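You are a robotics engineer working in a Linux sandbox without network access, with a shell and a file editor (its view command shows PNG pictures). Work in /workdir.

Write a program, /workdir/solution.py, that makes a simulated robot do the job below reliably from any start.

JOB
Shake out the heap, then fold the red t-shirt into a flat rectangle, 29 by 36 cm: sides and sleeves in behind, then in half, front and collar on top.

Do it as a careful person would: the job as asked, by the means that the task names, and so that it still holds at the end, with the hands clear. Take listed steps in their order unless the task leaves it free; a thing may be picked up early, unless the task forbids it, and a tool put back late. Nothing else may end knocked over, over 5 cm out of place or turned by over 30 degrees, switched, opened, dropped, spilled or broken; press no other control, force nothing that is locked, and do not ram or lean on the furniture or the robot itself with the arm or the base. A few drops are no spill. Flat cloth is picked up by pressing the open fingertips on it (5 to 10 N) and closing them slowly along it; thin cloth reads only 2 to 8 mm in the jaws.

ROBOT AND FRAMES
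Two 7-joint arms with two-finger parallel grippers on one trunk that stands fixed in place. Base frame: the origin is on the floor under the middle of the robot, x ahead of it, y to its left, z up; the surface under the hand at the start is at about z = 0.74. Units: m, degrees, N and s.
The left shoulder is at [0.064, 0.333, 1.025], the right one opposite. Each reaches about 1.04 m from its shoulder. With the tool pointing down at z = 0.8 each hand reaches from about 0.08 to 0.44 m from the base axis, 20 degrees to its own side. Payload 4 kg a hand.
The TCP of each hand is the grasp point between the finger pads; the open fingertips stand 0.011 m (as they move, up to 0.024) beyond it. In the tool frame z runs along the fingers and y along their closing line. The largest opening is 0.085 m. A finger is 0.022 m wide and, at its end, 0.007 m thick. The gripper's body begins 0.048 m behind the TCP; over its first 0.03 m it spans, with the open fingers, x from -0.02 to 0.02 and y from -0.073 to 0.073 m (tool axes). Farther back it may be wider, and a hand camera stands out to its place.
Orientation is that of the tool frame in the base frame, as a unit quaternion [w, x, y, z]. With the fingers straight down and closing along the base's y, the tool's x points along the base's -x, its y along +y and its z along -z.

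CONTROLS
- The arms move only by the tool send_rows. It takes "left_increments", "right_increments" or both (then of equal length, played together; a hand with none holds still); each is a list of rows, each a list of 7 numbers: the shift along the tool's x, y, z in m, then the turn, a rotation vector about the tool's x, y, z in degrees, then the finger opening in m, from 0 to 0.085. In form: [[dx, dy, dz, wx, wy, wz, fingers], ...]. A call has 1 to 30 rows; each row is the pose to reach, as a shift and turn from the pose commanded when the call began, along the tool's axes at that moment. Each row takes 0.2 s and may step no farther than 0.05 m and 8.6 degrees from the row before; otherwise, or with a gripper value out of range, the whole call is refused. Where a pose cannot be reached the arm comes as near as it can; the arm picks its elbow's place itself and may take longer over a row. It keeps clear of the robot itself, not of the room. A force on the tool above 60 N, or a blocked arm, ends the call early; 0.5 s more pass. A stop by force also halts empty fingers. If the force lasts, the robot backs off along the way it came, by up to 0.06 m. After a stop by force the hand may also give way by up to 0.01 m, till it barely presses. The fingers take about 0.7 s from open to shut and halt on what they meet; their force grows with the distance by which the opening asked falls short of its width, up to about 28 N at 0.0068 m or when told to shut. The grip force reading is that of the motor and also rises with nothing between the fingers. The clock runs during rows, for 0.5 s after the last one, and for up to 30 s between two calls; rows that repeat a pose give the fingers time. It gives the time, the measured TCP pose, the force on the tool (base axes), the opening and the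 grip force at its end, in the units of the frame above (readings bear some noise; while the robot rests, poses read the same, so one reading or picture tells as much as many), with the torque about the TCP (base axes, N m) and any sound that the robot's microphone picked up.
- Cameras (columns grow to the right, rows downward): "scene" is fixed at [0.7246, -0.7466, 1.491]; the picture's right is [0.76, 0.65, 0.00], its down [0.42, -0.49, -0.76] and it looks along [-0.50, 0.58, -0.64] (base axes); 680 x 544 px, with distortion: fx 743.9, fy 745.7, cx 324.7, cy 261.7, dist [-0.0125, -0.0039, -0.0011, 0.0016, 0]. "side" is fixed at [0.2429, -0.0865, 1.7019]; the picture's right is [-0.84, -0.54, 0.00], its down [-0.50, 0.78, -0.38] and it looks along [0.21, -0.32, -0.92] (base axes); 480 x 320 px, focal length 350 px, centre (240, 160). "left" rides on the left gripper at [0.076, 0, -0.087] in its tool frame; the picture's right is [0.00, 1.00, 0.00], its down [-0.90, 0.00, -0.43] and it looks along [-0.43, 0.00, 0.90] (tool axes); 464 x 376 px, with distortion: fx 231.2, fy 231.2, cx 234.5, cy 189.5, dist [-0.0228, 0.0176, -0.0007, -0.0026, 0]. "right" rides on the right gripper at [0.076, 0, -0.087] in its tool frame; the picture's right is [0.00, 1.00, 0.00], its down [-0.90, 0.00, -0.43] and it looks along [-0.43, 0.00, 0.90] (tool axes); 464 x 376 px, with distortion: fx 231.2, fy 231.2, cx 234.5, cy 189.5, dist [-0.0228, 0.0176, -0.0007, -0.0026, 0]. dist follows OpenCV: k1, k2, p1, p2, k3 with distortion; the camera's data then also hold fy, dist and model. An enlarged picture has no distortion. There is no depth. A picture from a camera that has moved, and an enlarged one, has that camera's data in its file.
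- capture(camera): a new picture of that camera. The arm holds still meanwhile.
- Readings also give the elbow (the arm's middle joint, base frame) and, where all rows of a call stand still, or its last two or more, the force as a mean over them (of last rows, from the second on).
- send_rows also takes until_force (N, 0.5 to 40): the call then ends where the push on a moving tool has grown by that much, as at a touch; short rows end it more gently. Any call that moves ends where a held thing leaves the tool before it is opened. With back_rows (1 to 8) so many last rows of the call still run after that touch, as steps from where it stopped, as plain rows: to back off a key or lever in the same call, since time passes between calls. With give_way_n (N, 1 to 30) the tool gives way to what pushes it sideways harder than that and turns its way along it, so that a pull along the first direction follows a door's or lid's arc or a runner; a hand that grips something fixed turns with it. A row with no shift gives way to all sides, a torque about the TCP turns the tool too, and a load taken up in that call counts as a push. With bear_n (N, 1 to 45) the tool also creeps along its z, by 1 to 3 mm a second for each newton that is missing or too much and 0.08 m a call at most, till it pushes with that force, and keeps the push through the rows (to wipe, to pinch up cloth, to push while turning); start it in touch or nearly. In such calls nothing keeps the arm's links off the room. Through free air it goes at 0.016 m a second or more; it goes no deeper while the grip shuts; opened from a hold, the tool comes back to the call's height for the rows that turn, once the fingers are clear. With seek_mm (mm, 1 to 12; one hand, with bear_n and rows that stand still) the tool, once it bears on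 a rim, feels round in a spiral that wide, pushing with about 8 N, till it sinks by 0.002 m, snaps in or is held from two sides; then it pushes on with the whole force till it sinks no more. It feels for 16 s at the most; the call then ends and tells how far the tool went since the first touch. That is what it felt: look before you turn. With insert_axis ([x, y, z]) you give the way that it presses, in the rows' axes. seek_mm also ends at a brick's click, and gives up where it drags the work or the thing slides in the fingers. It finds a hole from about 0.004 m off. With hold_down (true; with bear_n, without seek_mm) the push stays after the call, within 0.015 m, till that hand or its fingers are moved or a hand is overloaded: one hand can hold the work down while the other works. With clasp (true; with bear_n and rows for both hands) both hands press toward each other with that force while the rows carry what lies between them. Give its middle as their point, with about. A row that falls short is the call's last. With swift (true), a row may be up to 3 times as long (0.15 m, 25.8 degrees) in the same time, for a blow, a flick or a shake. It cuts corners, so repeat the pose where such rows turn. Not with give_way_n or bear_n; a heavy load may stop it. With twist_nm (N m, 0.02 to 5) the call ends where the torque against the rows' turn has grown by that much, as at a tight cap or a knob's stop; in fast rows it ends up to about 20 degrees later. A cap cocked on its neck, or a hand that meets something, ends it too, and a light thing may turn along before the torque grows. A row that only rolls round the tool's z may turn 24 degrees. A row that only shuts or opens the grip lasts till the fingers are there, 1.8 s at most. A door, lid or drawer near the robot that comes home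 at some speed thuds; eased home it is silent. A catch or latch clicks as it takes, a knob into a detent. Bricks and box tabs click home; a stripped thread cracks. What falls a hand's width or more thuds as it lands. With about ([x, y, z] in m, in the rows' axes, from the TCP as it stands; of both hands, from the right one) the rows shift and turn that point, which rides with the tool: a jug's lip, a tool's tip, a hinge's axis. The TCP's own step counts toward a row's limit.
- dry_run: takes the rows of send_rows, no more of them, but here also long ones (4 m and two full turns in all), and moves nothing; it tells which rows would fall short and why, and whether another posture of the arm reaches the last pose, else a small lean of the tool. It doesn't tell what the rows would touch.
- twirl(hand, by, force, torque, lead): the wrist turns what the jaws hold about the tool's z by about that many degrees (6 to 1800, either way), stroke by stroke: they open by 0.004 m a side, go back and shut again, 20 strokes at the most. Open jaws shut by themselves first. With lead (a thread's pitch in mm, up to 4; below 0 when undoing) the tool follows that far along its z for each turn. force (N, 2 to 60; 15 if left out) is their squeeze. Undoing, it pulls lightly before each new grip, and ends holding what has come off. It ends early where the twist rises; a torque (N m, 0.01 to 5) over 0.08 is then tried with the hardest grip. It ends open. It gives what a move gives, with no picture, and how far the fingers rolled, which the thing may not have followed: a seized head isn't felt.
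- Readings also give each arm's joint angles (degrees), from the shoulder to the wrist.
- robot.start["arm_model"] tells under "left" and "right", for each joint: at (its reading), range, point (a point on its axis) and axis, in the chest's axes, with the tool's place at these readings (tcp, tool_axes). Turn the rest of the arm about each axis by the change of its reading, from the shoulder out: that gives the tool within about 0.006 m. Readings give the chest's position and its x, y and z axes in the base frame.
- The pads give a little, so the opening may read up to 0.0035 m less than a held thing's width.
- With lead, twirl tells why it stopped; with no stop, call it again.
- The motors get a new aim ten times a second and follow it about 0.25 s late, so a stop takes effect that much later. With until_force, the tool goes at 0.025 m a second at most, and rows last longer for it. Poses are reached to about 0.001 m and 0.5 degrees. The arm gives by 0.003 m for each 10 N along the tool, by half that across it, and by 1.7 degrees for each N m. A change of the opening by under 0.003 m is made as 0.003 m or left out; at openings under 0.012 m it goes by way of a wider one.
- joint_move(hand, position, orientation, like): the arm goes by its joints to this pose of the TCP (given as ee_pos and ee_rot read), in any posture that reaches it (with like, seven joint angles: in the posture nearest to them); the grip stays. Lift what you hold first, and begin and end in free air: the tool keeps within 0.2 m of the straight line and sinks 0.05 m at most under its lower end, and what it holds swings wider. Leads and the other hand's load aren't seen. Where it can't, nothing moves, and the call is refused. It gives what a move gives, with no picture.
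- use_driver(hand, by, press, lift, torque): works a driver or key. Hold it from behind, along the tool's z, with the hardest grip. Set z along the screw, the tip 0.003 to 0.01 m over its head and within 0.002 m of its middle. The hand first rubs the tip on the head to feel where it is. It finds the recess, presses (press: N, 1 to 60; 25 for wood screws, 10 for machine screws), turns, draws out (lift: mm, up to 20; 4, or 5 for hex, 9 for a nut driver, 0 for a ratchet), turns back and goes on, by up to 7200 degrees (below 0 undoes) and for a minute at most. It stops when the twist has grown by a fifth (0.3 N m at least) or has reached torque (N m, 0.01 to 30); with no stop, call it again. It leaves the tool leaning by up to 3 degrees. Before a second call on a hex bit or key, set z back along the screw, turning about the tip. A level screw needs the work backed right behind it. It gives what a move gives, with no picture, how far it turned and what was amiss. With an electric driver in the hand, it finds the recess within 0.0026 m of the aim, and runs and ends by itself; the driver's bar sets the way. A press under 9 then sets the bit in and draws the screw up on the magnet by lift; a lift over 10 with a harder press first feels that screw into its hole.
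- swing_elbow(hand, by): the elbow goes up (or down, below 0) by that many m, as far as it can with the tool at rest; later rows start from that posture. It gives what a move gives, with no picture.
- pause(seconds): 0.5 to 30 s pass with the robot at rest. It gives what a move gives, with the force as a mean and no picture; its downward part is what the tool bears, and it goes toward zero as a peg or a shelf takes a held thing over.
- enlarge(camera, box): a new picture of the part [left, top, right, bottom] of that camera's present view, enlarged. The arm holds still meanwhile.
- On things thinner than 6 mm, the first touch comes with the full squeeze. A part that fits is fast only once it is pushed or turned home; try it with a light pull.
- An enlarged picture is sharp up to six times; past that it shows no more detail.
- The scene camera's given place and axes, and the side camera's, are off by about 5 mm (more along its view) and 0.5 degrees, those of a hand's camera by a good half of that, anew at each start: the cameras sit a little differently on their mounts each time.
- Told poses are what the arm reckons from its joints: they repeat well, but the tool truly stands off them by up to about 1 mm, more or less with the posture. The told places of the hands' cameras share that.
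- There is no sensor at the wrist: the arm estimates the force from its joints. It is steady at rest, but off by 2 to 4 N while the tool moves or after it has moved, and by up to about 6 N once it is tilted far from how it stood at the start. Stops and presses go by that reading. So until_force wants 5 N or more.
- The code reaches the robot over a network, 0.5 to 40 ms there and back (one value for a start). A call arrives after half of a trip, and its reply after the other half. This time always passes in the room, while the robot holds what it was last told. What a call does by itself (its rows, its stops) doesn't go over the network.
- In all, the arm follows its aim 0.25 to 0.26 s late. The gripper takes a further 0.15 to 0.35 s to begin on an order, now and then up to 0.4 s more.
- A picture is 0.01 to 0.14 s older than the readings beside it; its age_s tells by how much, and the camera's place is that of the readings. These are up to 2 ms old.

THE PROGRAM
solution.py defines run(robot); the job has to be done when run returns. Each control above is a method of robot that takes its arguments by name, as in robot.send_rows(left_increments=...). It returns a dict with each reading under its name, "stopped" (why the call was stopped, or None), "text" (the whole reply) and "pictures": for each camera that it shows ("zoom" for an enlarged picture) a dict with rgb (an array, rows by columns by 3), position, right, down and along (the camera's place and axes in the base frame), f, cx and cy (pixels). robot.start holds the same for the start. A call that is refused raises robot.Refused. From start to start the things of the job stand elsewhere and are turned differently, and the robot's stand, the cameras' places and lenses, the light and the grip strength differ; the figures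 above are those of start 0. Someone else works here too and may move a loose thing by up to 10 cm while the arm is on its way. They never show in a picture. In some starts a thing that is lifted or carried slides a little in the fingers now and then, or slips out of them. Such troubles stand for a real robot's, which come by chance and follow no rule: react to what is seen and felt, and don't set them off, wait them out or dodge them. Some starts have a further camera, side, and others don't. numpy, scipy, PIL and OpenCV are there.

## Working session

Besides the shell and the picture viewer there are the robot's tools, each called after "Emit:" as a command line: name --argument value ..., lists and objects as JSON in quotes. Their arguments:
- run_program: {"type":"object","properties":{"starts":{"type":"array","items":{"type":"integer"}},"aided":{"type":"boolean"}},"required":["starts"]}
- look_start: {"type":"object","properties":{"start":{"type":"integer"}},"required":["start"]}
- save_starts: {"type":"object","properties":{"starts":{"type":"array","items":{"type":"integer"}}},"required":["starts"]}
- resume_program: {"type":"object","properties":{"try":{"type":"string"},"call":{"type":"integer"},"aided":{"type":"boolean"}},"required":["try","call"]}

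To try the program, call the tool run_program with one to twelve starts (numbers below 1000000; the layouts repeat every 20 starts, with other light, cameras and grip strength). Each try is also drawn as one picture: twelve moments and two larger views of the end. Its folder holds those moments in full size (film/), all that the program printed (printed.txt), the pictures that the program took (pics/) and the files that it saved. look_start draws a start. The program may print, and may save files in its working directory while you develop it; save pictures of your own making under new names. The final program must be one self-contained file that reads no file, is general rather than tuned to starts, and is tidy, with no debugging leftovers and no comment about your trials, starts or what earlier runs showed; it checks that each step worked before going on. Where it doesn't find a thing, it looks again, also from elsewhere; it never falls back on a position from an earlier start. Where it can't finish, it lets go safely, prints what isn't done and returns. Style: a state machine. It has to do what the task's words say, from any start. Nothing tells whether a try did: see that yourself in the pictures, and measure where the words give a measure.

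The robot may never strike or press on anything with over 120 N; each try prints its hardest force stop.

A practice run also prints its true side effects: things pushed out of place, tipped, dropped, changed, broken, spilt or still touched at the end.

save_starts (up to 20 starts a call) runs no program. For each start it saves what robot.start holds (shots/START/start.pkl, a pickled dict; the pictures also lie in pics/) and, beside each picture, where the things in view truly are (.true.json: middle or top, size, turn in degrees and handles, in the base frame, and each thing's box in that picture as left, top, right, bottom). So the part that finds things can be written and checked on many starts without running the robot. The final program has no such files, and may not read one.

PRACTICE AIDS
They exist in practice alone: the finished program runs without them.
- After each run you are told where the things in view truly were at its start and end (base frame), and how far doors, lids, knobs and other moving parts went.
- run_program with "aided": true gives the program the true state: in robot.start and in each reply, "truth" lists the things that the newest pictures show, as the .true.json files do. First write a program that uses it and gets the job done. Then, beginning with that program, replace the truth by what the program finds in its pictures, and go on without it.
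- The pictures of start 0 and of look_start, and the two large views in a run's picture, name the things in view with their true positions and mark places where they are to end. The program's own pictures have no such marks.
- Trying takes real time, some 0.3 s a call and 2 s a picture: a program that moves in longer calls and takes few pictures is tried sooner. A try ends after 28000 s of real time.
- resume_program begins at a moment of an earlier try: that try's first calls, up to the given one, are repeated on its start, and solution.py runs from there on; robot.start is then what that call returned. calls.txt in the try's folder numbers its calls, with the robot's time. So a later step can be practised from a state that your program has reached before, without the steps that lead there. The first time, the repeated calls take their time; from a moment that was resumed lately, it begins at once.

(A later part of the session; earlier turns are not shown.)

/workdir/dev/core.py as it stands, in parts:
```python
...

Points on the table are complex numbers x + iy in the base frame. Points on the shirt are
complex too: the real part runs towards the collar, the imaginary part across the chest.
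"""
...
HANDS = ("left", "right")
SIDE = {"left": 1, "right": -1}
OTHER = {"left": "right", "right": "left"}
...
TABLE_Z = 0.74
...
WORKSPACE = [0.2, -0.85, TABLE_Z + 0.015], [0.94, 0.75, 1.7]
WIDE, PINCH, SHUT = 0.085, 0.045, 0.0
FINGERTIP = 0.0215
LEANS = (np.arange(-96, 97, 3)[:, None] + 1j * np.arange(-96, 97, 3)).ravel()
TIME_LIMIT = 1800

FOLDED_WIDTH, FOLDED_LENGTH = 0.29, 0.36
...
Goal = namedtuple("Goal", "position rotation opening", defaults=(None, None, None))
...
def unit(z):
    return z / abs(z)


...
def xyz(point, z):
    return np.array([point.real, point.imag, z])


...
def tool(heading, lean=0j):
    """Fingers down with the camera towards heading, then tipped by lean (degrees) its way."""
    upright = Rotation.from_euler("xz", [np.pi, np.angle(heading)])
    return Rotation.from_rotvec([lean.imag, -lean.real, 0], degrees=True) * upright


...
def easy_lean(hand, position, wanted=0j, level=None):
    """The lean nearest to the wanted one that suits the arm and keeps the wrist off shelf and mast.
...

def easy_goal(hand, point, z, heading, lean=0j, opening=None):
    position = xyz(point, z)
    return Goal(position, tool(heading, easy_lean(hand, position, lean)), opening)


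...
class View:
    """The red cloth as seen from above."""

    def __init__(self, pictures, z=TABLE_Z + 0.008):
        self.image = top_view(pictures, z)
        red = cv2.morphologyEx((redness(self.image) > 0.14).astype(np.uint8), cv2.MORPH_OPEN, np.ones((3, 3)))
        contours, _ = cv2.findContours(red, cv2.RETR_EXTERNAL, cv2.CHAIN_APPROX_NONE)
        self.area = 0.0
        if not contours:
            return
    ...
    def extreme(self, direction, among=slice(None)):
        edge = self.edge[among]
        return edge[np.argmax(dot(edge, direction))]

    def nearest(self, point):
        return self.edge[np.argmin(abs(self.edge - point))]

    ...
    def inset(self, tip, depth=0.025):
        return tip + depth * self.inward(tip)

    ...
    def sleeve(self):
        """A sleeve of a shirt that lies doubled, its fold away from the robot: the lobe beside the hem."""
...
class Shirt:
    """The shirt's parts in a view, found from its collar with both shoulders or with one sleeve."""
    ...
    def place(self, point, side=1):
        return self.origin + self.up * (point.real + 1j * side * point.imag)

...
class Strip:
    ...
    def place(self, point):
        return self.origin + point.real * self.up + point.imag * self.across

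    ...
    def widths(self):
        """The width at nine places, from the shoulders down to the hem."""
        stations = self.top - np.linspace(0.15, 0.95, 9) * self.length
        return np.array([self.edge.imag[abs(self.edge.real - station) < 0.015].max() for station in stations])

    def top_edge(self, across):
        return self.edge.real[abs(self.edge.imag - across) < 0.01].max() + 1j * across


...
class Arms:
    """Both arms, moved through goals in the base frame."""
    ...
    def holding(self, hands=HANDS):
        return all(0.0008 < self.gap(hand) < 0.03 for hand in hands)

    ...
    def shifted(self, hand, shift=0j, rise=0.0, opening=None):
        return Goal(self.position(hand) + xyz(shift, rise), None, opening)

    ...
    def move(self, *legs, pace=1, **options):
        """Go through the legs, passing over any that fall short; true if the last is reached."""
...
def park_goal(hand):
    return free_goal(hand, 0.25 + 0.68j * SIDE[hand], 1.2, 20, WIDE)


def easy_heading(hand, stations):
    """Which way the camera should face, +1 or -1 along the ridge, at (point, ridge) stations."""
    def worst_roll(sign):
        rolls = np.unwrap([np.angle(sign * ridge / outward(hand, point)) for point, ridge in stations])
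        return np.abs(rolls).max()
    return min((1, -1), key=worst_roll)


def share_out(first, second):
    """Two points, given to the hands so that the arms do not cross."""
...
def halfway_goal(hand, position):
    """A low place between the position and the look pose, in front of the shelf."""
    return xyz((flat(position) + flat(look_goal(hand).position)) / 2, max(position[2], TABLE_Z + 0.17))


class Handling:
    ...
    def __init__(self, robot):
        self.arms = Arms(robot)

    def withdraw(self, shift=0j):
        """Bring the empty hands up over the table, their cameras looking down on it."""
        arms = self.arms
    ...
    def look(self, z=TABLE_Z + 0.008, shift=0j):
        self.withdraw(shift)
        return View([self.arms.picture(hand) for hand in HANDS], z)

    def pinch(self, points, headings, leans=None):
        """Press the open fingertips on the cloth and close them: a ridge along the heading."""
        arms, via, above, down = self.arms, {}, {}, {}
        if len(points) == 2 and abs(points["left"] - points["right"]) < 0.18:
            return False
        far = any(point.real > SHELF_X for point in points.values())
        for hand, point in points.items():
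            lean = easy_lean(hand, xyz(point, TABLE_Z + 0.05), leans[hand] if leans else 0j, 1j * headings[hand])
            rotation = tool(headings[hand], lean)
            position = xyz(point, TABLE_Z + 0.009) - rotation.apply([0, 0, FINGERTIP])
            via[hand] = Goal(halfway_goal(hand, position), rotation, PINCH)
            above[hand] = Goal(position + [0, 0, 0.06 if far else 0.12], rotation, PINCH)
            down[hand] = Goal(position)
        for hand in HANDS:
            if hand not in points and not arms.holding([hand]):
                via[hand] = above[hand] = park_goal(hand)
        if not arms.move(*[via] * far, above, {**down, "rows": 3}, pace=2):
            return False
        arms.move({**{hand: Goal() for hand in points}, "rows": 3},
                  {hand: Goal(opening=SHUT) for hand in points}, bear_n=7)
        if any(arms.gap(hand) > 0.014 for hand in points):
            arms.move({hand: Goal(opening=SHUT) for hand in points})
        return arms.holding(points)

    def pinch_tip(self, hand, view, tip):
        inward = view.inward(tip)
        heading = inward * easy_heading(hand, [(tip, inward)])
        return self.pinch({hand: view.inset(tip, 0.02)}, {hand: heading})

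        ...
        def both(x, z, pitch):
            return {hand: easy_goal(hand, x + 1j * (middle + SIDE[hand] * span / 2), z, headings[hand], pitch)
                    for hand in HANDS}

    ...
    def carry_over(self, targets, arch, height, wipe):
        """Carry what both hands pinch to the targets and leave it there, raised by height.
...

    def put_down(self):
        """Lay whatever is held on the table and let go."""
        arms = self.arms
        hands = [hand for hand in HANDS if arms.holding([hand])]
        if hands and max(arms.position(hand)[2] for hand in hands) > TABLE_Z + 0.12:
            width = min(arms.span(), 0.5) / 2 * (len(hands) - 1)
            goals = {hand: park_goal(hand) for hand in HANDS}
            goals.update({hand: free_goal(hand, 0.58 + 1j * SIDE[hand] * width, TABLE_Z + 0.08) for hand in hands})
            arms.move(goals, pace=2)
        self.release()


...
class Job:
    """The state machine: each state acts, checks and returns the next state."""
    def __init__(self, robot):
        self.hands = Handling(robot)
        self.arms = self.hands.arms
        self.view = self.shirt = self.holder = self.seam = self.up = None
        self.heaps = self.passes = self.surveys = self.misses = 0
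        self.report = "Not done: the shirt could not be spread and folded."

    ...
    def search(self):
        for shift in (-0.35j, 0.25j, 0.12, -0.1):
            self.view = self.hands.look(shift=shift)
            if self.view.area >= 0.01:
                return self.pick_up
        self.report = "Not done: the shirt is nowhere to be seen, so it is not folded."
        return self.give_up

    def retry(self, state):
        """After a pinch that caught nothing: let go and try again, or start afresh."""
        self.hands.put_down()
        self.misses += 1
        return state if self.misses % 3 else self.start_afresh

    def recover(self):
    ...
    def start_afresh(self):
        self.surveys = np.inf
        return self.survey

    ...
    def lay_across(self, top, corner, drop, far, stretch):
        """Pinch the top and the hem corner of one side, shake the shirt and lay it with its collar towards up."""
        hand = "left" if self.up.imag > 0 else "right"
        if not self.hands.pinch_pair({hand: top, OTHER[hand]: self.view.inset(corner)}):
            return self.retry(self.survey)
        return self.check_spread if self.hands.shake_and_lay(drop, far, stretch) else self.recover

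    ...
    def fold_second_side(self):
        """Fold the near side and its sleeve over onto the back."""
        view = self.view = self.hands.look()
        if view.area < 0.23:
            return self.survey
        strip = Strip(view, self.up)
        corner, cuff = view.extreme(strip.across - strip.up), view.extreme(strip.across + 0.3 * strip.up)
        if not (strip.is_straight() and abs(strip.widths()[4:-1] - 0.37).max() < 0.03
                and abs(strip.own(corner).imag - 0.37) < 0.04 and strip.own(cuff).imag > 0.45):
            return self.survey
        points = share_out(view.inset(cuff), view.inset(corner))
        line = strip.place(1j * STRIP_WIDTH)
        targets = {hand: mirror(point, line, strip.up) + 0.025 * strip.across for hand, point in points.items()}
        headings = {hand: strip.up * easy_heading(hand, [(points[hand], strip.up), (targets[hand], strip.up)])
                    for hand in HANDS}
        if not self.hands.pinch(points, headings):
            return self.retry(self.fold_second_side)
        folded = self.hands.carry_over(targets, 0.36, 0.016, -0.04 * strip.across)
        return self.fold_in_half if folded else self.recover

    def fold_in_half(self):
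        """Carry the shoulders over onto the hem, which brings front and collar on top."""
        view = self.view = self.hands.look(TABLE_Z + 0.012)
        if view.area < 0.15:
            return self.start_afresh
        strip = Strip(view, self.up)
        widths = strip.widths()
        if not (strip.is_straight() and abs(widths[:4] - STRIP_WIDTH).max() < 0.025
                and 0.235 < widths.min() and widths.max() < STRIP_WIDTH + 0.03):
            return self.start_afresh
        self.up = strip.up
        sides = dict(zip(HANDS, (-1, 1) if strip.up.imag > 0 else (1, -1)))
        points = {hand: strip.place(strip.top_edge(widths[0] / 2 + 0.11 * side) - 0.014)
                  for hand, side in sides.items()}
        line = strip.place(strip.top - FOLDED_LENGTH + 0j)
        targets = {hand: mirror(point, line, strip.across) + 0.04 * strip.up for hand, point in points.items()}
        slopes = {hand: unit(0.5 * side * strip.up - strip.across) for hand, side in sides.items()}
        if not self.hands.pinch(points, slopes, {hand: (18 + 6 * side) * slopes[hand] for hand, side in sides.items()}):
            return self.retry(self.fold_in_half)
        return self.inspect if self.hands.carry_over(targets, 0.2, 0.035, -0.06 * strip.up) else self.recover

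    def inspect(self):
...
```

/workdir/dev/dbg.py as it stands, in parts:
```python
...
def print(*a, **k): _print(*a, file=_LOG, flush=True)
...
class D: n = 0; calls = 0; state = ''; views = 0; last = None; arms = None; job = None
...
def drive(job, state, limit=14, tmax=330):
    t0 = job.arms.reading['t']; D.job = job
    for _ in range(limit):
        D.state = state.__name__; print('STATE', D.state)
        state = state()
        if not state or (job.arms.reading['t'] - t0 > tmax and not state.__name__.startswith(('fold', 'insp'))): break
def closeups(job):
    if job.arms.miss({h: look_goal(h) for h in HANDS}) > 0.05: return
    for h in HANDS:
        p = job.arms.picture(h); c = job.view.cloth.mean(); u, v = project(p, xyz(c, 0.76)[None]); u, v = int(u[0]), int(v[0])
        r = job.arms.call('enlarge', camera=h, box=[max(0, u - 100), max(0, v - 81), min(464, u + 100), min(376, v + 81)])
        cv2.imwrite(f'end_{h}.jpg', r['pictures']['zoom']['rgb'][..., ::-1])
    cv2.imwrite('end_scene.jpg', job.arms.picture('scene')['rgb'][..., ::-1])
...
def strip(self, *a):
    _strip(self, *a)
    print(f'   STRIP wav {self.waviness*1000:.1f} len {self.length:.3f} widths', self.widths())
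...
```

View /workdir/view/a.jpg

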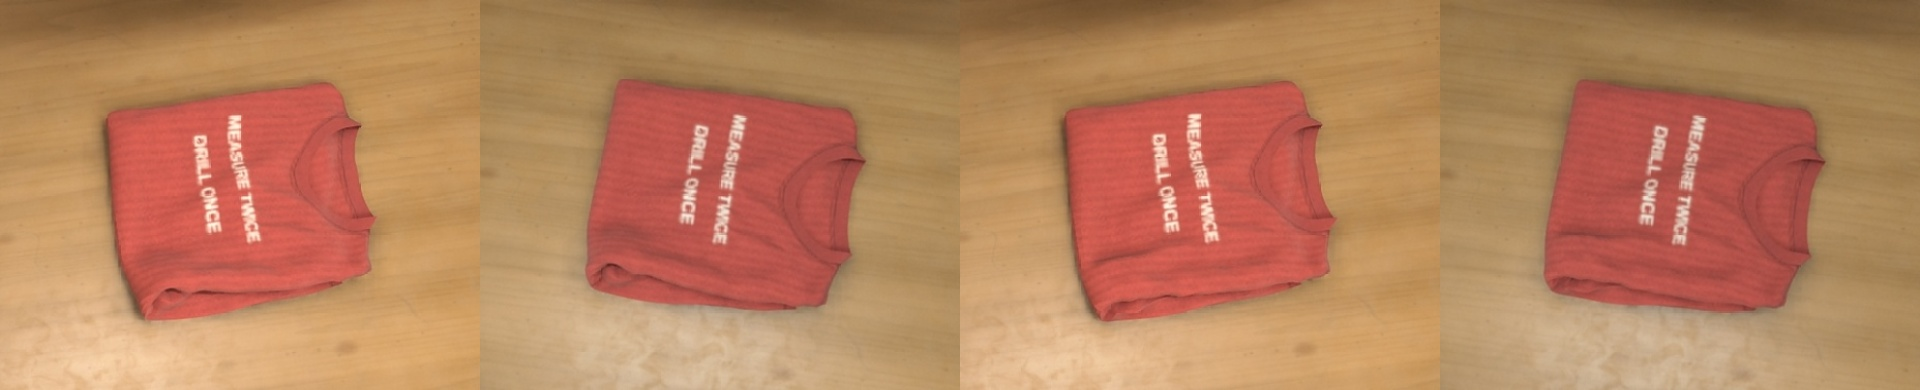

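```bash
cd /workdir/dev; python3 - <<'E'
s=open('core.py').read()
def rep(a,b):
    global s
    assert s.count(a)==1,(s.count(a),a)
    s=s.replace(a,b)
rep('''    def put_down(self):
''','''    def pat(self, points, along):
        """Press the wide open fingertips, in line with along, down on each of the points in turn."""
        hand = "left" if np.mean(points).imag > 0 else "right"
        heading = 1j * along * np.sign((1j * along).real)
        legs = []
        for point in points:
            rotation = tool(heading, easy_lean(hand, xyz(point, TABLE_Z + 0.05), level=along))
            position = xyz(point, TABLE_Z + 0.015) - rotation.apply([0, 0, OPEN_FINGERTIP])
            above, down = ({hand: Goal(position + [0, 0, rise], rotation, WIDE)} for rise in (0.065, 0))
            legs += [above, above, {**down, "rows": 3}, down, down, above, above]
        self.arms.move({hand: Goal(halfway_goal(hand, xyz(points[0], TABLE_Z))), OTHER[hand]: park_goal(OTHER[hand])},
                       legs[0], pace=2)
        for first in range(0, len(legs), 14):
            if not self.arms.move(*legs[first:first + 14]):
                break
        self.arms.move({hand: self.arms.shifted(hand, rise=0.04)})

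    def put_down(self):
''')
rep("FINGERTIP = 0.0215\n","FINGERTIP, OPEN_FINGERTIP = 0.0215, 0.011\n")
rep('''        return self.inspect if self.hands.carry_over(targets, 0.2, 0.035, -0.06 * strip.up) else self.recover
''','''        return self.pat_flat if self.hands.carry_over(targets, 0.2, 0.035, -0.06 * strip.up) else self.recover

    def pat_flat(self):
        """Press down the folds, beginning at the collar's end."""
        view = self.view = self.hands.look(TABLE_Z + 0.02)
        if not 0.08 < view.area < 0.125:
            return self.start_afresh
        spots = 1j * np.linspace(-0.11, 0.11, 4) * np.sign(self.up.imag)
        self.hands.pat(view.cloth.mean() + self.up * np.r_[spots[::-1] - 0.075, spots + 0.095], self.up)
        return self.inspect
''')
# consecutive misses
rep('''        self.arms = Arms(robot)

    def withdraw''','''        self.arms = Arms(robot)
        self.misses = 0

    def withdraw''')
rep('''        arms, via, above, down = self.arms, {}, {}, {}
        if len(points) == 2''','''        arms, via, above, down = self.arms, {}, {}, {}
        self.misses += 1
        if len(points) == 2''')
rep('''        return arms.holding(points)
''','''        if arms.holding(points):
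            self.misses = 0
        return self.misses == 0
''')
rep("self.heaps = self.passes = self.surveys = self.misses = 0","self.heaps = self.passes = self.surveys = 0")
rep('''        self.misses += 1
        return state if self.misses % 3 else self.start_afresh
''','''        return state if self.hands.misses < 4 else self.start_afresh
''')
rep('''        points = {hand: strip.place(strip.top_edge(widths[0] / 2 + 0.11 * side) - 0.014)
''','''        depth = 0.014 + 0.008 * self.hands.misses
        points = {hand: strip.place(strip.top_edge(widths[0] / 2 + 0.11 * side) - depth)
''')
rep('''        points = share_out(view.inset(cuff), view.inset(corner))
''','''        points = share_out(*(view.inset(tip, 0.025 + 0.006 * self.hands.misses) for tip in (cuff, corner)))
''')
open('core.py','w').write(s)
E
cat > x2.py <<'E'
def run(robot):
    job = Job(robot); D.arms = job.arms; job.up = 1j
    drive(job, job.pat_flat, 2); print(job.report)
    closeups(job)
E
cat core.py dbg.py x2.py > ../solution.py
```

```text
(no output)
```

Emit:
resume_program --try "019_start81" --call 130 --aided true

```text
start 81: the program ran to its end; ended at 377 s after 17 calls; force stops 0; side effects: none; picture: runs/021_start81/film.png
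truly, at the start (base frame, m): red work t-shirt middle [0.454, -0.166, 0.79], its own corners (two of the hem, then the upper outer ends) [[0.363, -0.124, 0.742], [0.395, -0.145, 0.742], [0.36, -0.253, 0.76], [0.372, -0.211, 0.743]], the middle of its top edge [0.511, -0.164, 0.829], 11% lying open
truly, at the end (base frame, m): red work t-shirt middle [0.616, -0.18, 0.751], its own corners (two of the hem, then the upper outer ends) [[0.675, -0.323, 0.746], [0.55, -0.289, 0.751], [0.647, -0.207, 0.745], [0.566, -0.249, 0.755]], the middle of its top edge [0.634, -0.369, 0.743], 30% lying open
```

```bash
cd /workdir; cut -c1-220 runs/021_start81/log.txt | sed 's/TRUTH.*open/open/'; python3 - <<'E'
import cv2,numpy as np
ims=[cv2.resize(cv2.imread(f'runs/{r}_start81/end_{h}.jpg'),(640,520),interpolation=cv2.INTER_AREA) for r in ('019','021') for h in ('left','right','scene')]
cv2.imwrite('view/a.jpg',np.vstack([np.hstack(ims[:3]),np.hstack(ims[3:])]))
E
```

```text
STATE pat_flat
#1 withdraw/se2 1.1s r2 t347.5 |l [0.361 0.14  1.38 ] F[0,-1,0] o84.8 q[64,-2,14,52,21,106,-32] |r [ 0.36 -0.18  1.38] F[-1,-2,0] o85.3 q[3,-6,-28,55,8,103,-19]
   open 0.3 top 0.801
   VIEW 1 call 3 area 0.099 rect [0.3   0.362] fill 0.91 collar 1.33 up -12 face True hem False
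#4 pat/se9 5.6s r7 t353.1 |l [0.251 0.681 1.199] F[0,-1,0] o84.8 q[50,-34,59,86,45,96,-42] |r [ 0.51  -0.267  0.831] F[0,-2,2] o85.3 q[-7,37,-22,102,19,45,-25]
#5 pat/se21 4.7s r24 t357.8 |r [ 0.584 -0.268  0.831] F[1,-1,0] o85.3 q[-6,44,-22,86,19,53,-21]
#6 pat/se22 4.9s r18 t362.7 |r [ 0.731 -0.268  0.831] F[1,0,1] o85.3 q[-1,63,-19,43,17,76,-13]
#7 pat/se24 5.4s r18 t368.1 |r [ 0.657 -0.098  0.83 ] F[0,0,0] o85.3 q[14,58,-19,55,18,69,-30]
#8 pat/se22 4.8s r19 t372.9 |r [ 0.511 -0.097  0.831] F[0,-1,0] o85.3 q[15,42,-20,90,18,50,-42]
#9 pat/se1 0.7s r1 t373.6 |r [ 0.511 -0.097  0.871] F[3,-2,0] o85.3 q[14,39,-21,88,16,56,-40]
STATE inspect
#10 withdraw/se10 3.5s r2 t377.1 |l [0.363 0.141 1.379] F[0,0,-1] o84.8 q[60,-2,11,52,21,106,-32] |r [ 0.363 -0.179  1.38 ] F[-1,-2,1] o85.3 q[4,-5,-28,54,10,103,-20]
   open 0.3 top 0.78
   VIEW 2 call 12 area 0.099 rect [0.3   0.364] fill 0.91 collar 1.33 up -11 face True hem False
The shirt is shaken out and folded to 30.0 by 36.4 cm.
```

View /workdir/view/a.jpg

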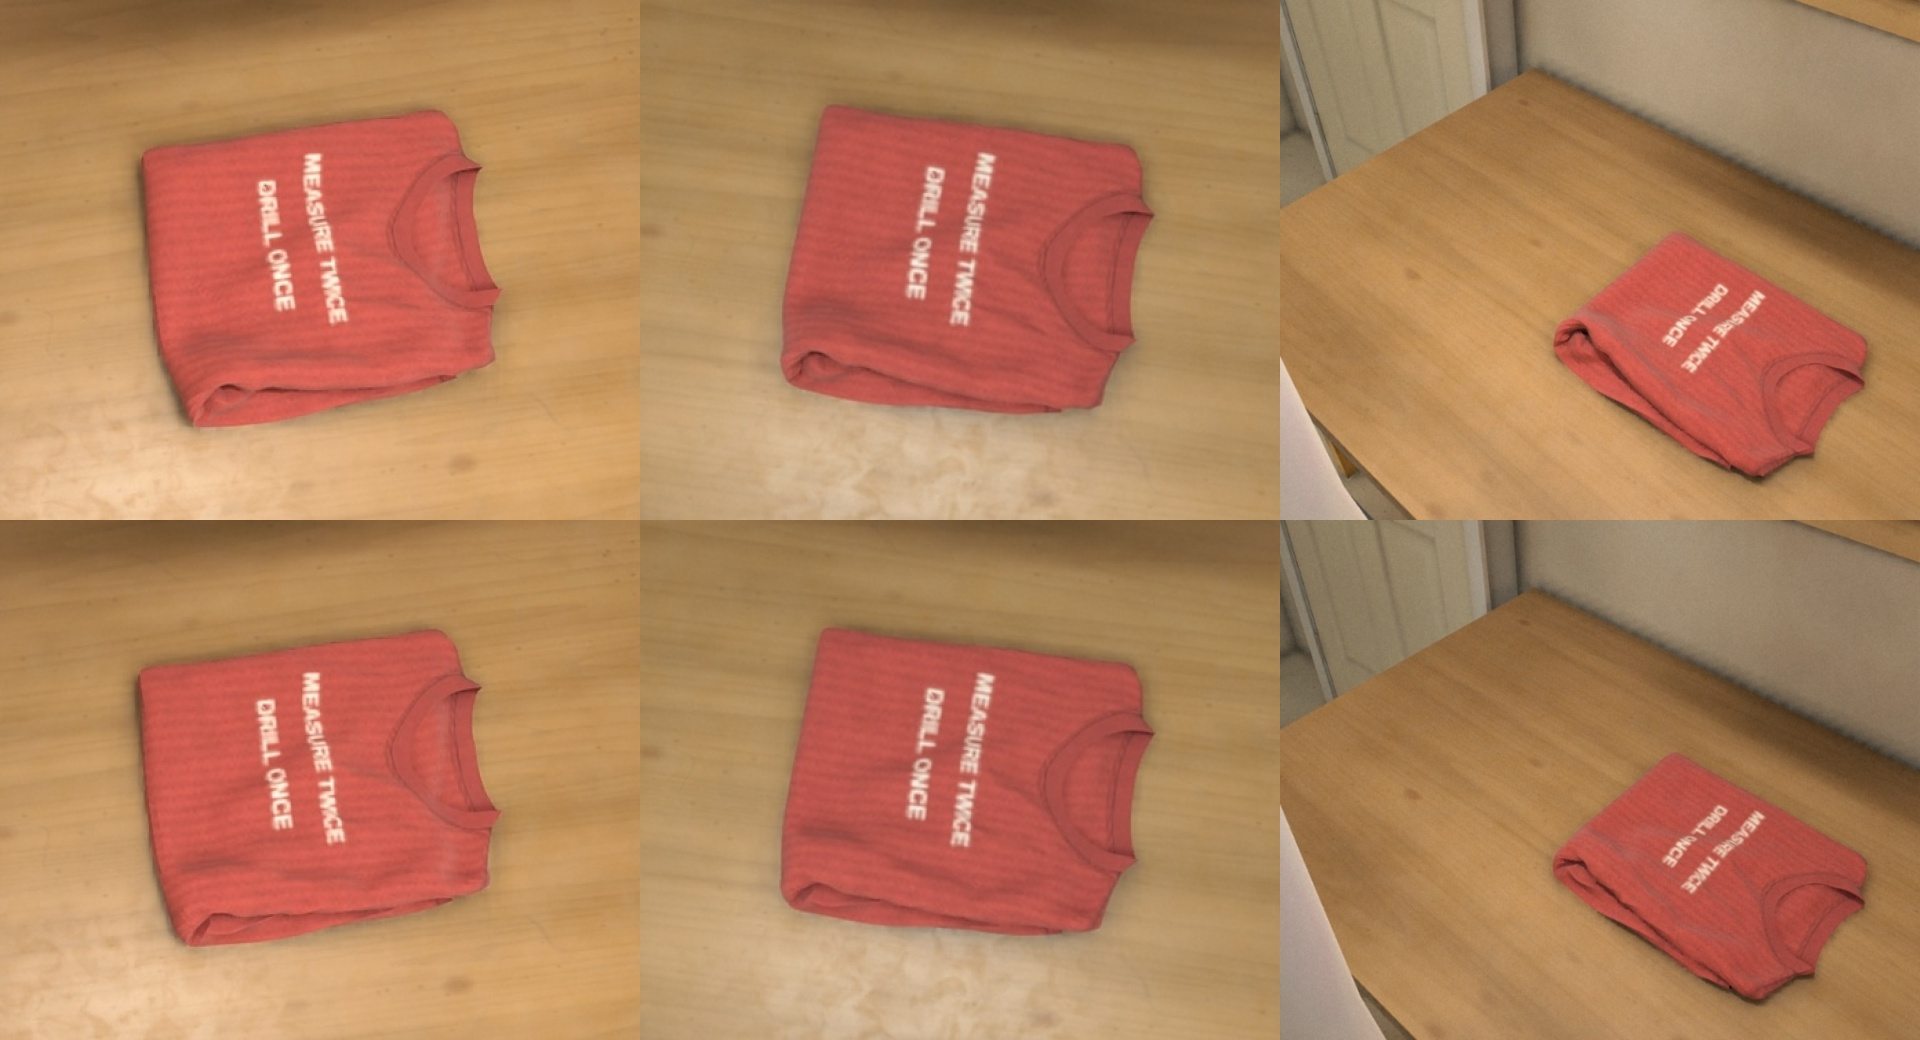

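```bash
cd /workdir/dev; python3 - <<'E'
s=open('core.py').read()
a=s.index("    def pat(self, points, along):"); b=s.index("    def put_down(self):")
s=s[:a]+'''    def pat(self, points, along):
        """Press the wide open fingertips, in line with along, down on each of the points in turn."""
        arms, hand = self.arms, "left" if points.mean().imag > 0 else "right"
        heading = 1j * along * np.sign((1j * along).real)
        via = Goal(halfway_goal(hand, xyz(points[0], TABLE_Z)), tool(heading))
        arms.move({hand: via, OTHER[hand]: park_goal(OTHER[hand])}, pace=2)
        for point in points:
            rotation = tool(heading, easy_lean(hand, xyz(point, TABLE_Z + 0.05), level=along))
            position = xyz(point, TABLE_Z + 0.012) - rotation.apply([0, 0, OPEN_FINGERTIP])
            above, down = ({hand: Goal(position + [0, 0, rise], rotation, WIDE)} for rise in (0.07, 0))
            arms.move(above, above, {**down, "rows": 3})
            arms.move({hand: arms.shifted(hand, rise=0.07)})

'''+s[b:]
open('core.py','w').write(s)
E
cat core.py dbg.py x2.py > ../solution.py
```

```text
(no output)
```

Emit:
resume_program --try "019_start81" --call 130 --aided true

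```text
start 81: the program ran to its end; ended at 376 s after 28 calls; force stops 0; side effects: none; picture: runs/022_start81/film.png
truly, at the start (base frame, m): red work t-shirt middle [0.454, -0.166, 0.79], its own corners (two of the hem, then the upper outer ends) [[0.363, -0.124, 0.742], [0.395, -0.145, 0.742], [0.36, -0.253, 0.76], [0.372, -0.211, 0.743]], the middle of its top edge [0.511, -0.164, 0.829], 11% lying open
truly, at the end (base frame, m): red work t-shirt middle [0.615, -0.18, 0.751], its own corners (two of the hem, then the upper outer ends) [[0.675, -0.323, 0.746], [0.549, -0.289, 0.751], [0.646, -0.207, 0.745], [0.566, -0.249, 0.755]], the middle of its top edge [0.634, -0.369, 0.743], 30% lying open
```

```bash
cd /workdir; cut -c1-220 runs/022_start81/log.txt | sed 's/TRUTH.*open/open/' | grep -v 'se2 '
```

```text
STATE pat_flat
   open 0.3 top 0.801
   VIEW 1 call 3 area 0.099 rect [0.3   0.362] fill 0.91 collar 1.33 up -12 face True hem False
#4 pat/se7 2.9s r2 t350.4 |l [0.252 0.68  1.2  ] F[0,0,-1] o84.8 q[50,-34,59,85,45,96,-42] |r [ 0.434 -0.224  0.91 ] F[-2,0,1] o85.3 q[1,22,-20,108,9,51,-25]
#5 pat/se7 1.8s r6 t352.2 |r [ 0.511 -0.267  0.763] F[0,0,4] o85.3 q[-1,43,-12,104,15,34,-22]
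#7 pat/se6 1.7s r5 t354.9 |r [ 0.584 -0.267  0.763] F[0,-1,4] o85.3 q[-1,50,-13,88,14,44,-17]
#9 pat/se6 1.7s r4 t357.5 |r [ 0.657 -0.268  0.762] F[1,-1,3] o85.3 q[0,57,-13,70,14,55,-15]
#11 pat/se6 1.8s r7 t360.2 |r [ 0.731 -0.268  0.762] F[-1,-1,1] o85.3 q[1,67,-12,46,12,68,-11]
#13 pat/se8 2.2s r6 t363.6 |r [ 0.73  -0.098  0.763] F[0,-2,3] o85.3 q[16,70,-11,38,12,70,-24]
#15 pat/se6 1.7s r7 t366.2 |r [ 0.657 -0.098  0.763] F[0,-1,3] o85.3 q[16,62,-13,58,13,61,-28]
#17 pat/se6 1.7s r4 t368.8 |r [ 0.584 -0.098  0.762] F[0,0,2] o85.3 q[18,54,-11,77,13,50,-32]
#19 pat/se6 1.7s r7 t371.4 |r [ 0.51  -0.097  0.764] F[-2,0,6] o85.5 q[20,47,-12,93,13,40,-38]
STATE inspect
#21 withdraw/se10 3.4s r5 t375.7 |l [0.36  0.141 1.38 ] F[0,-2,-2] o84.8 q[59,-3,10,53,21,106,-32] |r [ 0.362 -0.18   1.38 ] F[-1,-2,1] o85.3 q[15,-5,-20,54,12,104,-21]
   open 0.3 top 0.78
   VIEW 2 call 23 area 0.099 rect [0.299 0.355] fill 0.93 collar 1.32 up -11 face True hem False
The shirt is shaken out and folded to 29.9 by 35.5 cm.
```

```bash
cd /workdir/dev; python3 - <<'E'
import ast,re,collections
s=open('core.py').read()
t=ast.parse(s)
defs=set()
for n in ast.walk(t):
    if isinstance(n,(ast.FunctionDef,ast.ClassDef)): defs.add(n.name)
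    if isinstance(n,ast.Name) and isinstance(n.ctx,ast.Store): defs.add(n.id)
    if isinstance(n,ast.Attribute) and isinstance(n.ctx,ast.Store): defs.add(n.attr)
loads=collections.Counter()
for n in ast.walk(t):
    if isinstance(n,ast.Name) and isinstance(n.ctx,ast.Load): loads[n.id]+=1
    if isinstance(n,ast.Attribute) and isinstance(n.ctx,ast.Load): loads[n.attr]+=1
print('unused',[d for d in defs if not loads[d]])
for i,l in enumerate(s.split('\n')):
    if len(l)>116: print(i+1,len(l),l)
E
sed -n '/^class Job/,$p' core.py
```

```text
unused ['__init__', '_', 'run']
376 117             goals = {hand: Goal(*(old if new is None else new for old, new in zip(now[hand], leg.get(hand, Goal()))))
378 118             goals = {hand: goal._replace(position=np.clip(goal.position, *WORKSPACE)) for hand, goal in goals.items()}
534 124         return self.pinch(points, {hand: ridge * easy_heading(hand, [(points[hand], ridge), (0.5 + 0.28j * SIDE[hand], 1j)])
598 119             slack = arms.move({hand: arms.shifted(hand, 0.5j * SIDE[hand] * stretch) for hand in HANDS}, until_force=5)
606 120         arrived = arms.move({**both(back, TABLE_Z + drop + 0.05, 55), "rows": 6}, both(back, TABLE_Z + drop + 0.04, 55),
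736 117         return self.shake_out if self.hands.pinch_tip(self.holder, self.view, tip) else self.retry(self.start_afresh)
876 120         if not self.hands.pinch(points, slopes, {hand: (18 + 6 * side) * slopes[hand] for hand, side in sides.items()}):
class Job:
    """The state machine: each state acts, checks and returns the next state."""

    def __init__(self, robot):
        self.hands = Handling(robot)
        self.arms = self.hands.arms
        self.view = self.shirt = self.holder = self.seam = self.up = None
        self.heaps = self.passes = self.surveys = 0
        self.report = "Not done: the shirt could not be spread and folded."

    def late(self):
        return self.arms.reading["t"] > TIME_LIMIT

    def begin(self):
        for hand in HANDS:
            self.arms.joint_move(hand, look_goal(hand))
        return self.survey

    def survey(self):
        """Look at the shirt and choose the step that brings it nearer to lying flat, front up."""
        self.view = self.hands.look()
        self.surveys += 1
        if self.view.area < 0.01:
            return self.search
        if self.view.area < 0.1 or self.surveys > 8:
            return self.pick_up
        shirt = self.shirt = Shirt(self.view)
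        if self.view.area < 0.15 or not shirt.found:
            return self.pick_up
        if not shirt.lies_across():
            return self.lay_by_shoulders
        return self.fold_first_side if shirt.ready_to_fold() else self.turn_by_seam

    def search(self):
        for shift in (-0.35j, 0.25j, 0.12, -0.1):
            self.view = self.hands.look(shift=shift)
            if self.view.area >= 0.01:
                return self.pick_up
        self.report = "Not done: the shirt is nowhere to be seen, so it is not folded."
        return self.give_up

    def retry(self, state):
        """After a pinch that caught nothing: let go and try again, or start afresh."""
        self.hands.put_down()
        return state if self.hands.misses < 4 else self.start_afresh

    def recover(self):
        """After a carry that went wrong: go on from the hand that still holds, if only one does."""
        self.passes = 0
        holders = [hand for hand in HANDS if self.arms.holding([hand])]
        if len(holders) == 1 and not self.late() and holders[0] != self.holder:
            self.holder = holders[0]
            return self.shake_out
        self.hands.put_down()
        return self.survey

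    def start_afresh(self):
        self.surveys = np.inf
        return self.survey

    def pick_up(self):
        """Pinch a tip of the shirt: a sleeve or a near tip if it is laid out, else one after another."""
        if self.late():
            return self.give_up
        self.heaps += 1
        self.passes = 0
        laid_out = self.view.area > 0.1 and self.heaps % 5
        tip = self.view.extreme(-1 + 0.6j * (-1) ** self.heaps if laid_out else np.exp(2.4j * self.heaps))
        if self.surveys == 1 and self.heaps % 5 > 0 and np.ptp(self.view.edge.imag) > 0.65:
            tip = self.view.sleeve()
        if not 0.24 < tip.real < 0.8:
            tip = self.view.nearest(0.5 + 0.3j * (-1) ** self.heaps + 1j * self.view.cloth.mean().imag)
        return self.take(tip)

    def take(self, tip):
        self.holder = "left" if tip.imag > -0.2 else "right"
        return self.shake_out if self.hands.pinch_tip(self.holder, self.view, tip) else self.retry(self.start_afresh)

    def shake_out(self):
        """Shake the shirt from one hand and pass on to another tip, until two opposite tips are held."""
        holder, other = self.holder, OTHER[self.holder]
        view = self.view = self.hands.shake_and_trail(holder)
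        if view is None or view.area < 0.02:
            return self.recover
        held = self.arms.point(holder)
        tip, lobe = view.farthest(held), view.lobe(held)
        self.passes += 1
        opposite = abs(tip - held) > 0.715 - 0.011 * self.passes or self.passes == 6
        if not opposite and self.passes % 2 and abs(tip - held) > 0.56 and lobe is not None:
            self.hands.release([holder])
            return self.take(lobe)
        if not opposite and self.passes in (2, 3):
            tip = view.extreme(unit(tip - held) * np.exp(0.9j * SIDE[holder]))
        if not self.hands.pinch_tip(other, view, tip):
            return self.retry(self.start_afresh)
        if opposite:
            return self.lay_by_tips
        self.hands.release([holder])
        self.holder = other
        return self.shake_out

    def lay_by_tips(self):
        """Lay the shirt doubled between two opposite tips, which brings its shoulders to light."""
        self.holder, self.surveys = None, 0
        return self.survey if self.hands.shake_and_lay(0.48, 0.75, 0.79 - self.arms.span()) else self.recover

    def lay_by_shoulders(self):
        """Hang the shirt by its shoulders and lay it down, which opens the hem."""
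        points = [self.view.inset(self.shirt.shoulder(SEAM.imag, side), 0.022) for side in (1, -1)]
        if not self.hands.pinch_pair(share_out(*points)):
            return self.retry(self.survey)
        if not self.hands.shake_and_lay(0.6, 0.85, middle=0.1):
            return self.recover
        self.seam = self.arms.point("right")
        return self.lay_by_side

    def lay_by_side(self):
        """Hang the shirt by its right edge and lay it across the table, which opens a sleeve."""
        view = self.view = self.hands.look()
        if view.area < 0.18:
            return self.survey
        corner, seam = view.extreme(-1 - 1j), view.nearest(self.seam + 0.02)
        if not 0.48 < abs(seam - corner) < 0.68:
            return self.start_afresh
        self.up = 1j
        return self.lay_across(seam + 0.022 * unit(corner - seam), corner, 0.58, 0.84, 0.03)

    def turn_by_seam(self):
        """Turn the shirt over by its near shoulder seam and hem corner, which smooths the hem."""
        seam, corner = self.shirt.seam(), self.shirt.hem_corner()
        self.up = 1j * np.sign(self.shirt.up.imag)
        return self.lay_across(seam + 0.022 * unit(corner - seam), corner, 0.58, 0.84, 0.03)

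    def turn_by_cuff(self):
        """Turn the shirt over by its near cuff and hem corner, which draws out the shoulders and the collar."""
        view = self.view
        cuff = view.extreme(-1 + 0.3 * self.up, view.edge.real > 0.235)
        below = dot(cuff - view.edge, self.up) > 0.25
        if not below.any():
            return self.pick_up
        corner = view.extreme(-1 - self.up, below)
        stretch = abs(CUFF - HEM_CORNER) + 0.015 - abs(cuff - corner)
        return self.lay_across(view.inset(cuff, 0.02), corner, 0.68, 0.91, stretch)

    def lay_across(self, top, corner, drop, far, stretch):
        """Pinch the top and the hem corner of one side, shake the shirt and lay it with its collar towards up."""
        hand = "left" if self.up.imag > 0 else "right"
        if not self.hands.pinch_pair({hand: top, OTHER[hand]: self.view.inset(corner)}):
            return self.retry(self.survey)
        return self.check_spread if self.hands.shake_and_lay(drop, far, stretch) else self.recover

    def check_spread(self):
        """Fold a shirt that lies open with its front up; else choose how to lay it once more."""
        view = self.view = self.hands.look()
        self.surveys += 1
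        if view.area < 0.24 or self.surveys > 8:
            return self.survey
        shirt = self.shirt = Shirt(view)
        if not (shirt.found and dot(shirt.up, self.up) > 0.85):
            return self.turn_by_cuff
        if shirt.ready_to_fold():
            return self.fold_first_side
        if shirt.face_up and shirt.misfit > 0.8:
            return self.turn_by_cuff
        return self.turn_by_seam if shirt.lies_across() else self.lay_by_shoulders

    def fold_first_side(self):
        """Turn the shirt face down by its fold line, so that this side falls in behind."""
        shirt, side = self.shirt, self.shirt.near
        top = shirt.shoulder(FOLDED_WIDTH / 2, side)
        hem = self.view.nearest(shirt.hem_corner() - 1j * side * shirt.up * (HEM_CORNER.imag - FOLDED_WIDTH / 2))
        along = unit(hem - top)
        self.up = 1j * np.sign(shirt.up.imag)
        if not self.hands.pinch_pair(share_out(top + 0.022 * along, hem - 0.032 * along)):
            return self.retry(self.survey)
        laid = self.hands.shake_and_lay(0.5, 0.735, 0.025, middle=0.0)
        return self.fold_second_side if laid else self.recover

    def fold_second_side(self):
        """Fold the near side and its sleeve over onto the back."""
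        view = self.view = self.hands.look()
        if view.area < 0.23:
            return self.survey
        strip = Strip(view, self.up)
        corner, cuff = view.extreme(strip.across - strip.up), view.extreme(strip.across + 0.3 * strip.up)
        if not (strip.is_straight() and abs(strip.widths()[4:-1] - 0.37).max() < 0.03
                and abs(strip.own(corner).imag - 0.37) < 0.04 and strip.own(cuff).imag > 0.45):
            return self.survey
        points = share_out(*(view.inset(tip, 0.025 + 0.006 * self.hands.misses) for tip in (cuff, corner)))
        line = strip.place(1j * STRIP_WIDTH)
        targets = {hand: mirror(point, line, strip.up) + 0.025 * strip.across for hand, point in points.items()}
        headings = {hand: strip.up * easy_heading(hand, [(points[hand], strip.up), (targets[hand], strip.up)])
                    for hand in HANDS}
        if not self.hands.pinch(points, headings):
            return self.retry(self.fold_second_side)
        folded = self.hands.carry_over(targets, 0.36, 0.016, -0.04 * strip.across)
        return self.fold_in_half if folded else self.recover

    def fold_in_half(self):
        """Carry the shoulders over onto the hem, which brings front and collar on top."""
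        view = self.view = self.hands.look(TABLE_Z + 0.012)
        if view.area < 0.15:
            return self.start_afresh
        strip = Strip(view, self.up)
        widths = strip.widths()
        if not (strip.is_straight() and abs(widths[:4] - STRIP_WIDTH).max() < 0.025
                and 0.235 < widths.min() and widths.max() < STRIP_WIDTH + 0.03):
            return self.start_afresh
        self.up = strip.up
        sides = dict(zip(HANDS, (-1, 1) if strip.up.imag > 0 else (1, -1)))
        depth = 0.014 + 0.008 * self.hands.misses
        points = {hand: strip.place(strip.top_edge(widths[0] / 2 + 0.11 * side) - depth)
                  for hand, side in sides.items()}
        line = strip.place(strip.top - FOLDED_LENGTH + 0j)
        targets = {hand: mirror(point, line, strip.across) + 0.04 * strip.up for hand, point in points.items()}
        slopes = {hand: unit(0.5 * side * strip.up - strip.across) for hand, side in sides.items()}
        if not self.hands.pinch(points, slopes, {hand: (18 + 6 * side) * slopes[hand] for hand, side in sides.items()}):
            return self.retry(self.fold_in_half)
        return self.pat_flat if self.hands.carry_over(targets, 0.2, 0.035, -0.06 * strip.up) else self.recover

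    def pat_flat(self):
        """Press down the folds, beginning at the collar's end."""
        view = self.view = self.hands.look(TABLE_Z + 0.02)
        if not 0.08 < view.area < 0.125:
            return self.start_afresh
        spots = 1j * np.linspace(-0.11, 0.11, 4) * np.sign(self.up.imag)
        self.hands.pat(view.cloth.mean() + self.up * np.r_[spots[::-1] - 0.075, spots + 0.095], self.up)
        return self.inspect

    def inspect(self):
        """Measure the folded shirt; begin again unless it is a full rectangle of the right size, front up."""
        view = self.view = self.hands.look(TABLE_Z + 0.02)
        if view.area < 0.05:
            return self.start_afresh
        width, length = view.rectangle()
        if (max(abs(width - FOLDED_WIDTH), abs(length - FOLDED_LENGTH)) > 0.022
                or view.area < 0.87 * width * length
                or not (view.shows_print(view.cloth.mean()) and view.shows_collar(-self.up))):
            return self.start_afresh
        self.report = f"The shirt is shaken out and folded to {100 * width:.1f} by {100 * length:.1f} cm."
        return None

    def give_up(self):
        self.hands.put_down()
        self.hands.withdraw()
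        return None


def run(robot):
    job = Job(robot)
    state, refusals = job.begin, 0
    while state and refusals < 8:
        try:
            state = state()
        except robot.Refused:
            refusals += 1
            state = job.recover if refusals < 6 else job.give_up
    print(job.report)
```

```bash
cd /workdir/dev; python3 - <<'E'
s=open('core.py').read()
def rep(a,b,n=1):
    global s
    assert s.count(a)==n,(s.count(a),a)
    s=s.replace(a,b)
rep('''Points on the table are complex numbers''','''The heap is shaken from hand to hand until two opposite tips are held. The shirt is then laid
doubled, by its shoulders and by one side until it lies open, front up. One side falls in behind
as the shirt is turned over, the other is folded in, and the shoulders are carried onto the hem.
Every step is checked by the fingers' gap and the hand cameras, and is done anew if it failed.

Points on the table are complex numbers''')
rep('''    """The red cloth as seen from above."""''','''    """The red cloth as seen from above. Its area is in square metres; the open shirt covers 0.345."""''')
rep('''            goals = {hand: Goal(*(old if new is None else new for old, new in zip(now[hand], leg.get(hand, Goal()))))
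                     for hand in now}
            goals = {hand: goal._replace(position=np.clip(goal.position, *WORKSPACE)) for hand, goal in goals.items()}
''','''            goals = {hand: completed(leg.get(hand, Goal()), now[hand]) for hand in now}
''')
rep('''def easy_goal(hand''','''def completed(goal, before):
    """The goal kept within the workspace, with what it leaves open taken from the one before."""
    position, rotation, opening = (old if new is None else new for old, new in zip(before, goal))
    return Goal(np.clip(position, *WORKSPACE), rotation, opening)


def easy_goal(hand''')
rep('''        return self.pinch(points, {hand: ridge * easy_heading(hand, [(points[hand], ridge), (0.5 + 0.28j * SIDE[hand], 1j)])
                                   for hand in HANDS})
''','''        stations = {hand: [(points[hand], ridge), (0.5 + 0.28j * SIDE[hand], 1j)] for hand in HANDS}
        return self.pinch(points, {hand: ridge * easy_heading(hand, stations[hand]) for hand in HANDS})
''')
rep('''            slack = arms.move({hand: arms.shifted(hand, 0.5j * SIDE[hand] * stretch) for hand in HANDS}, until_force=5)
''','''            apart = {hand: arms.shifted(hand, 0.5j * SIDE[hand] * stretch) for hand in HANDS}
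            slack = arms.move(apart, until_force=5)
''')
rep('''        arrived = arms.move({**both(back, TABLE_Z + drop + 0.05, 55), "rows": 6}, both(back, TABLE_Z + drop + 0.04, 55),
                            {**both(back + 0.05, TABLE_Z + drop - 0.03, 50), "rows": 2},
                            both((back + far) / 2, TABLE_Z + drop * 0.54, 25), both(far, TABLE_Z + 0.04, 0), pace=2)
''','''        arrived = arms.move({**both(back, TABLE_Z + drop + 0.05, 55), "rows": 6},
                            both(back, TABLE_Z + drop + 0.04, 55),
                            {**both(back + 0.05, TABLE_Z + drop - 0.03, 50), "rows": 2},
                            both((back + far) / 2, TABLE_Z + drop * 0.54, 25),
                            both(far, TABLE_Z + 0.04, 0), pace=2)
''')
rep('''        return self.shake_out if self.hands.pinch_tip(self.holder, self.view, tip) else self.retry(self.start_afresh)
''','''        caught = self.hands.pinch_tip(self.holder, self.view, tip)
        return self.shake_out if caught else self.retry(self.start_afresh)
''')
rep('''        if not self.hands.pinch(points, slopes, {hand: (18 + 6 * side) * slopes[hand] for hand, side in sides.items()}):
''','''        leans = {hand: (18 + 6 * side) * slopes[hand] for hand, side in sides.items()}
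        if not self.hands.pinch(points, slopes, leans):
''')
rep("seam + 0.022 * unit(corner - seam), corner, 0.58, 0.84, 0.03)","seam + 0.022 * unit(corner - seam), corner)",2)
rep("def lay_across(self, top, corner, drop, far, stretch):","def lay_across(self, top, corner, drop=0.58, far=0.84, stretch=0.03):")
rep('''        if self.view.area < 0.1 or self.surveys > 8:
            return self.pick_up
        shirt = self.shirt = Shirt(self.view)
        if self.view.area < 0.15 or not shirt.found:
''','''        if self.view.area < 0.15 or self.surveys > MOST_SURVEYS:
            return self.pick_up
        shirt = self.shirt = Shirt(self.view)
        if not shirt.found:
''')
rep("if view.area < 0.24 or self.surveys > 8:","if view.area < 0.24 or self.surveys > MOST_SURVEYS:")
rep("TIME_LIMIT = 1800\n","TIME_LIMIT, MOST_SURVEYS, MOST_MISSES = 1800, 8, 3\n")
rep("return state if self.hands.misses < 4 else","return state if self.hands.misses <= MOST_MISSES else")
rep('''    def search(self):
''','''    def search(self):
        """Look for the shirt from other places."""
''')
rep('''    def start_afresh(self):
''','''    def start_afresh(self):
        """Have the shirt picked up and shaken out again, however it lies."""
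''')
rep('''        laid_out = self.view.area > 0.1 and self.heaps % 5
        tip = self.view.extreme(-1 + 0.6j * (-1) ** self.heaps if laid_out else np.exp(2.4j * self.heaps))
        if self.surveys == 1 and self.heaps % 5 > 0 and np.ptp(self.view.edge.imag) > 0.65:
            tip = self.view.sleeve()
        if not 0.24 < tip.real < 0.8:
            tip = self.view.nearest(0.5 + 0.3j * (-1) ** self.heaps + 1j * self.view.cloth.mean().imag)
''','''        view, side, vary = self.view, (-1) ** self.heaps, self.heaps % 5 == 0
        if not vary and self.surveys == 1 and np.ptp(view.edge.imag) > 0.65:
            tip = view.sleeve()
        elif not vary and view.area > 0.1:
            tip = view.extreme(-1 + 0.6j * side)
        else:
            tip = view.extreme(np.exp(2.4j * self.heaps))
        if not 0.24 < tip.real < 0.8:
            tip = view.nearest(0.5 + 1j * (view.cloth.mean().imag + 0.3 * side))
''')
rep('''    state, refusals = job.begin, 0
    while state and refusals < 8:
        try:
            state = state()
        except robot.Refused:
            refusals += 1
            state = job.recover if refusals < 6 else job.give_up
''','''    state, faults = job.begin, 0
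    while state and faults < 8:
        try:
            state = state()
        except (robot.Refused, ValueError):
            faults += 1
            state = job.recover if faults < 6 else job.give_up
''')
rep('''Points on the table are complex numbers x + iy in the base frame. Points on the shirt are
complex too''','''Points on the table are complex numbers x + iy in the base frame. Points on the shirt are
complex too''')
open('core.py','w').write(s)
E
cat > x1.py <<'E'
def run(robot):
    job = Job(robot)
    drive(job, job.begin, 200, 800); print(job.report); closeups(job)
E
sed -i "s/('fold', 'insp')/('fold', 'insp', 'pat')/" dbg.py
cat core.py dbg.py x1.py > ../solution.py; cat fake.py | head -50; grep -n "def " dbg.py | wc -l
```

```text
# kinematics-free stand-in robot: replays saved pictures, checks row limits
import sys,pickle,glob,numpy as np,importlib.util
from scipy.spatial.transform import Rotation as Rot
class Fake:
    class Refused(Exception): pass
    def __init__(s,pics):
        s.start=pickle.load(open('/workdir/shots/1/start.pkl','rb')); s.st={k:v for k,v in s.start.items() if k!='pictures'}; s.pics=pics; s.i=0; s.log=[]
    def rep(s,**k): return {**s.st,'stopped':None,'text':'',**k}
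    def send_rows(s,swift=False,**a):
        for h in('left','right'):
            r=a.get(h+'_increments')
            if not r: continue
            r=np.array(r); assert len(r)<=30 and np.isfinite(r).all(); k=3 if swift else 1
            assert np.linalg.norm(np.diff(np.r_[np.zeros((1,3)),r[:,:3]],axis=0),axis=1).max()<=0.05*k
            Q=Rot.from_rotvec(np.r_[np.zeros((1,3)),r[:,3:6]],degrees=True); assert np.degrees((Q[:-1].inv()*Q[1:]).magnitude()).max()<=8.6*k
            R=Rot.from_quat(np.roll(s.st[h+'_ee_rot'],-1)); s.st[h+'_ee_pos']=(np.array(s.st[h+'_ee_pos'])+R.apply(r[-1,:3])).tolist()
            s.st[h+'_ee_rot']=np.roll((R*Q[-1]).as_quat(),1).tolist(); s.st[h+'_opening']=max(r[-1,6],0.004); n=len(r)
        s.st['t']=round(s.st['t']+0.2*n+0.5,1)
        return s.rep()
    def dry_run(s,**a): return {'stopped':None,'text':'every row is in reach'}
    def joint_move(s,hand,position,orientation,like=None):
        s.st[hand+'_ee_pos']=position; s.st[hand+'_ee_rot']=orientation; s.st[hand+'_joint angles']=like or [0]*7; return s.rep()
    def capture(s,camera):
        p=s.pics[min(s.i,len(s.pics)-1)]; s.i+=1; return s.rep(pictures={camera:p})
    def enlarge(s,camera,box): return s.rep(pictures={'zoom':s.pics[-1]})
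    def pause(s,seconds): return s.rep()
def load():
    sp=importlib.util.spec_from_file_location('sol','/workdir/solution.py'); m=importlib.util.module_from_spec(sp); sp.loader.exec_module(m); return m
def pics(run,ns): return [pickle.load(open(glob.glob(f'/workdir/runs/{run}/snap_{n:03d}_*.pkl')[0],'rb'))['pic'] for n in ns]
10
```

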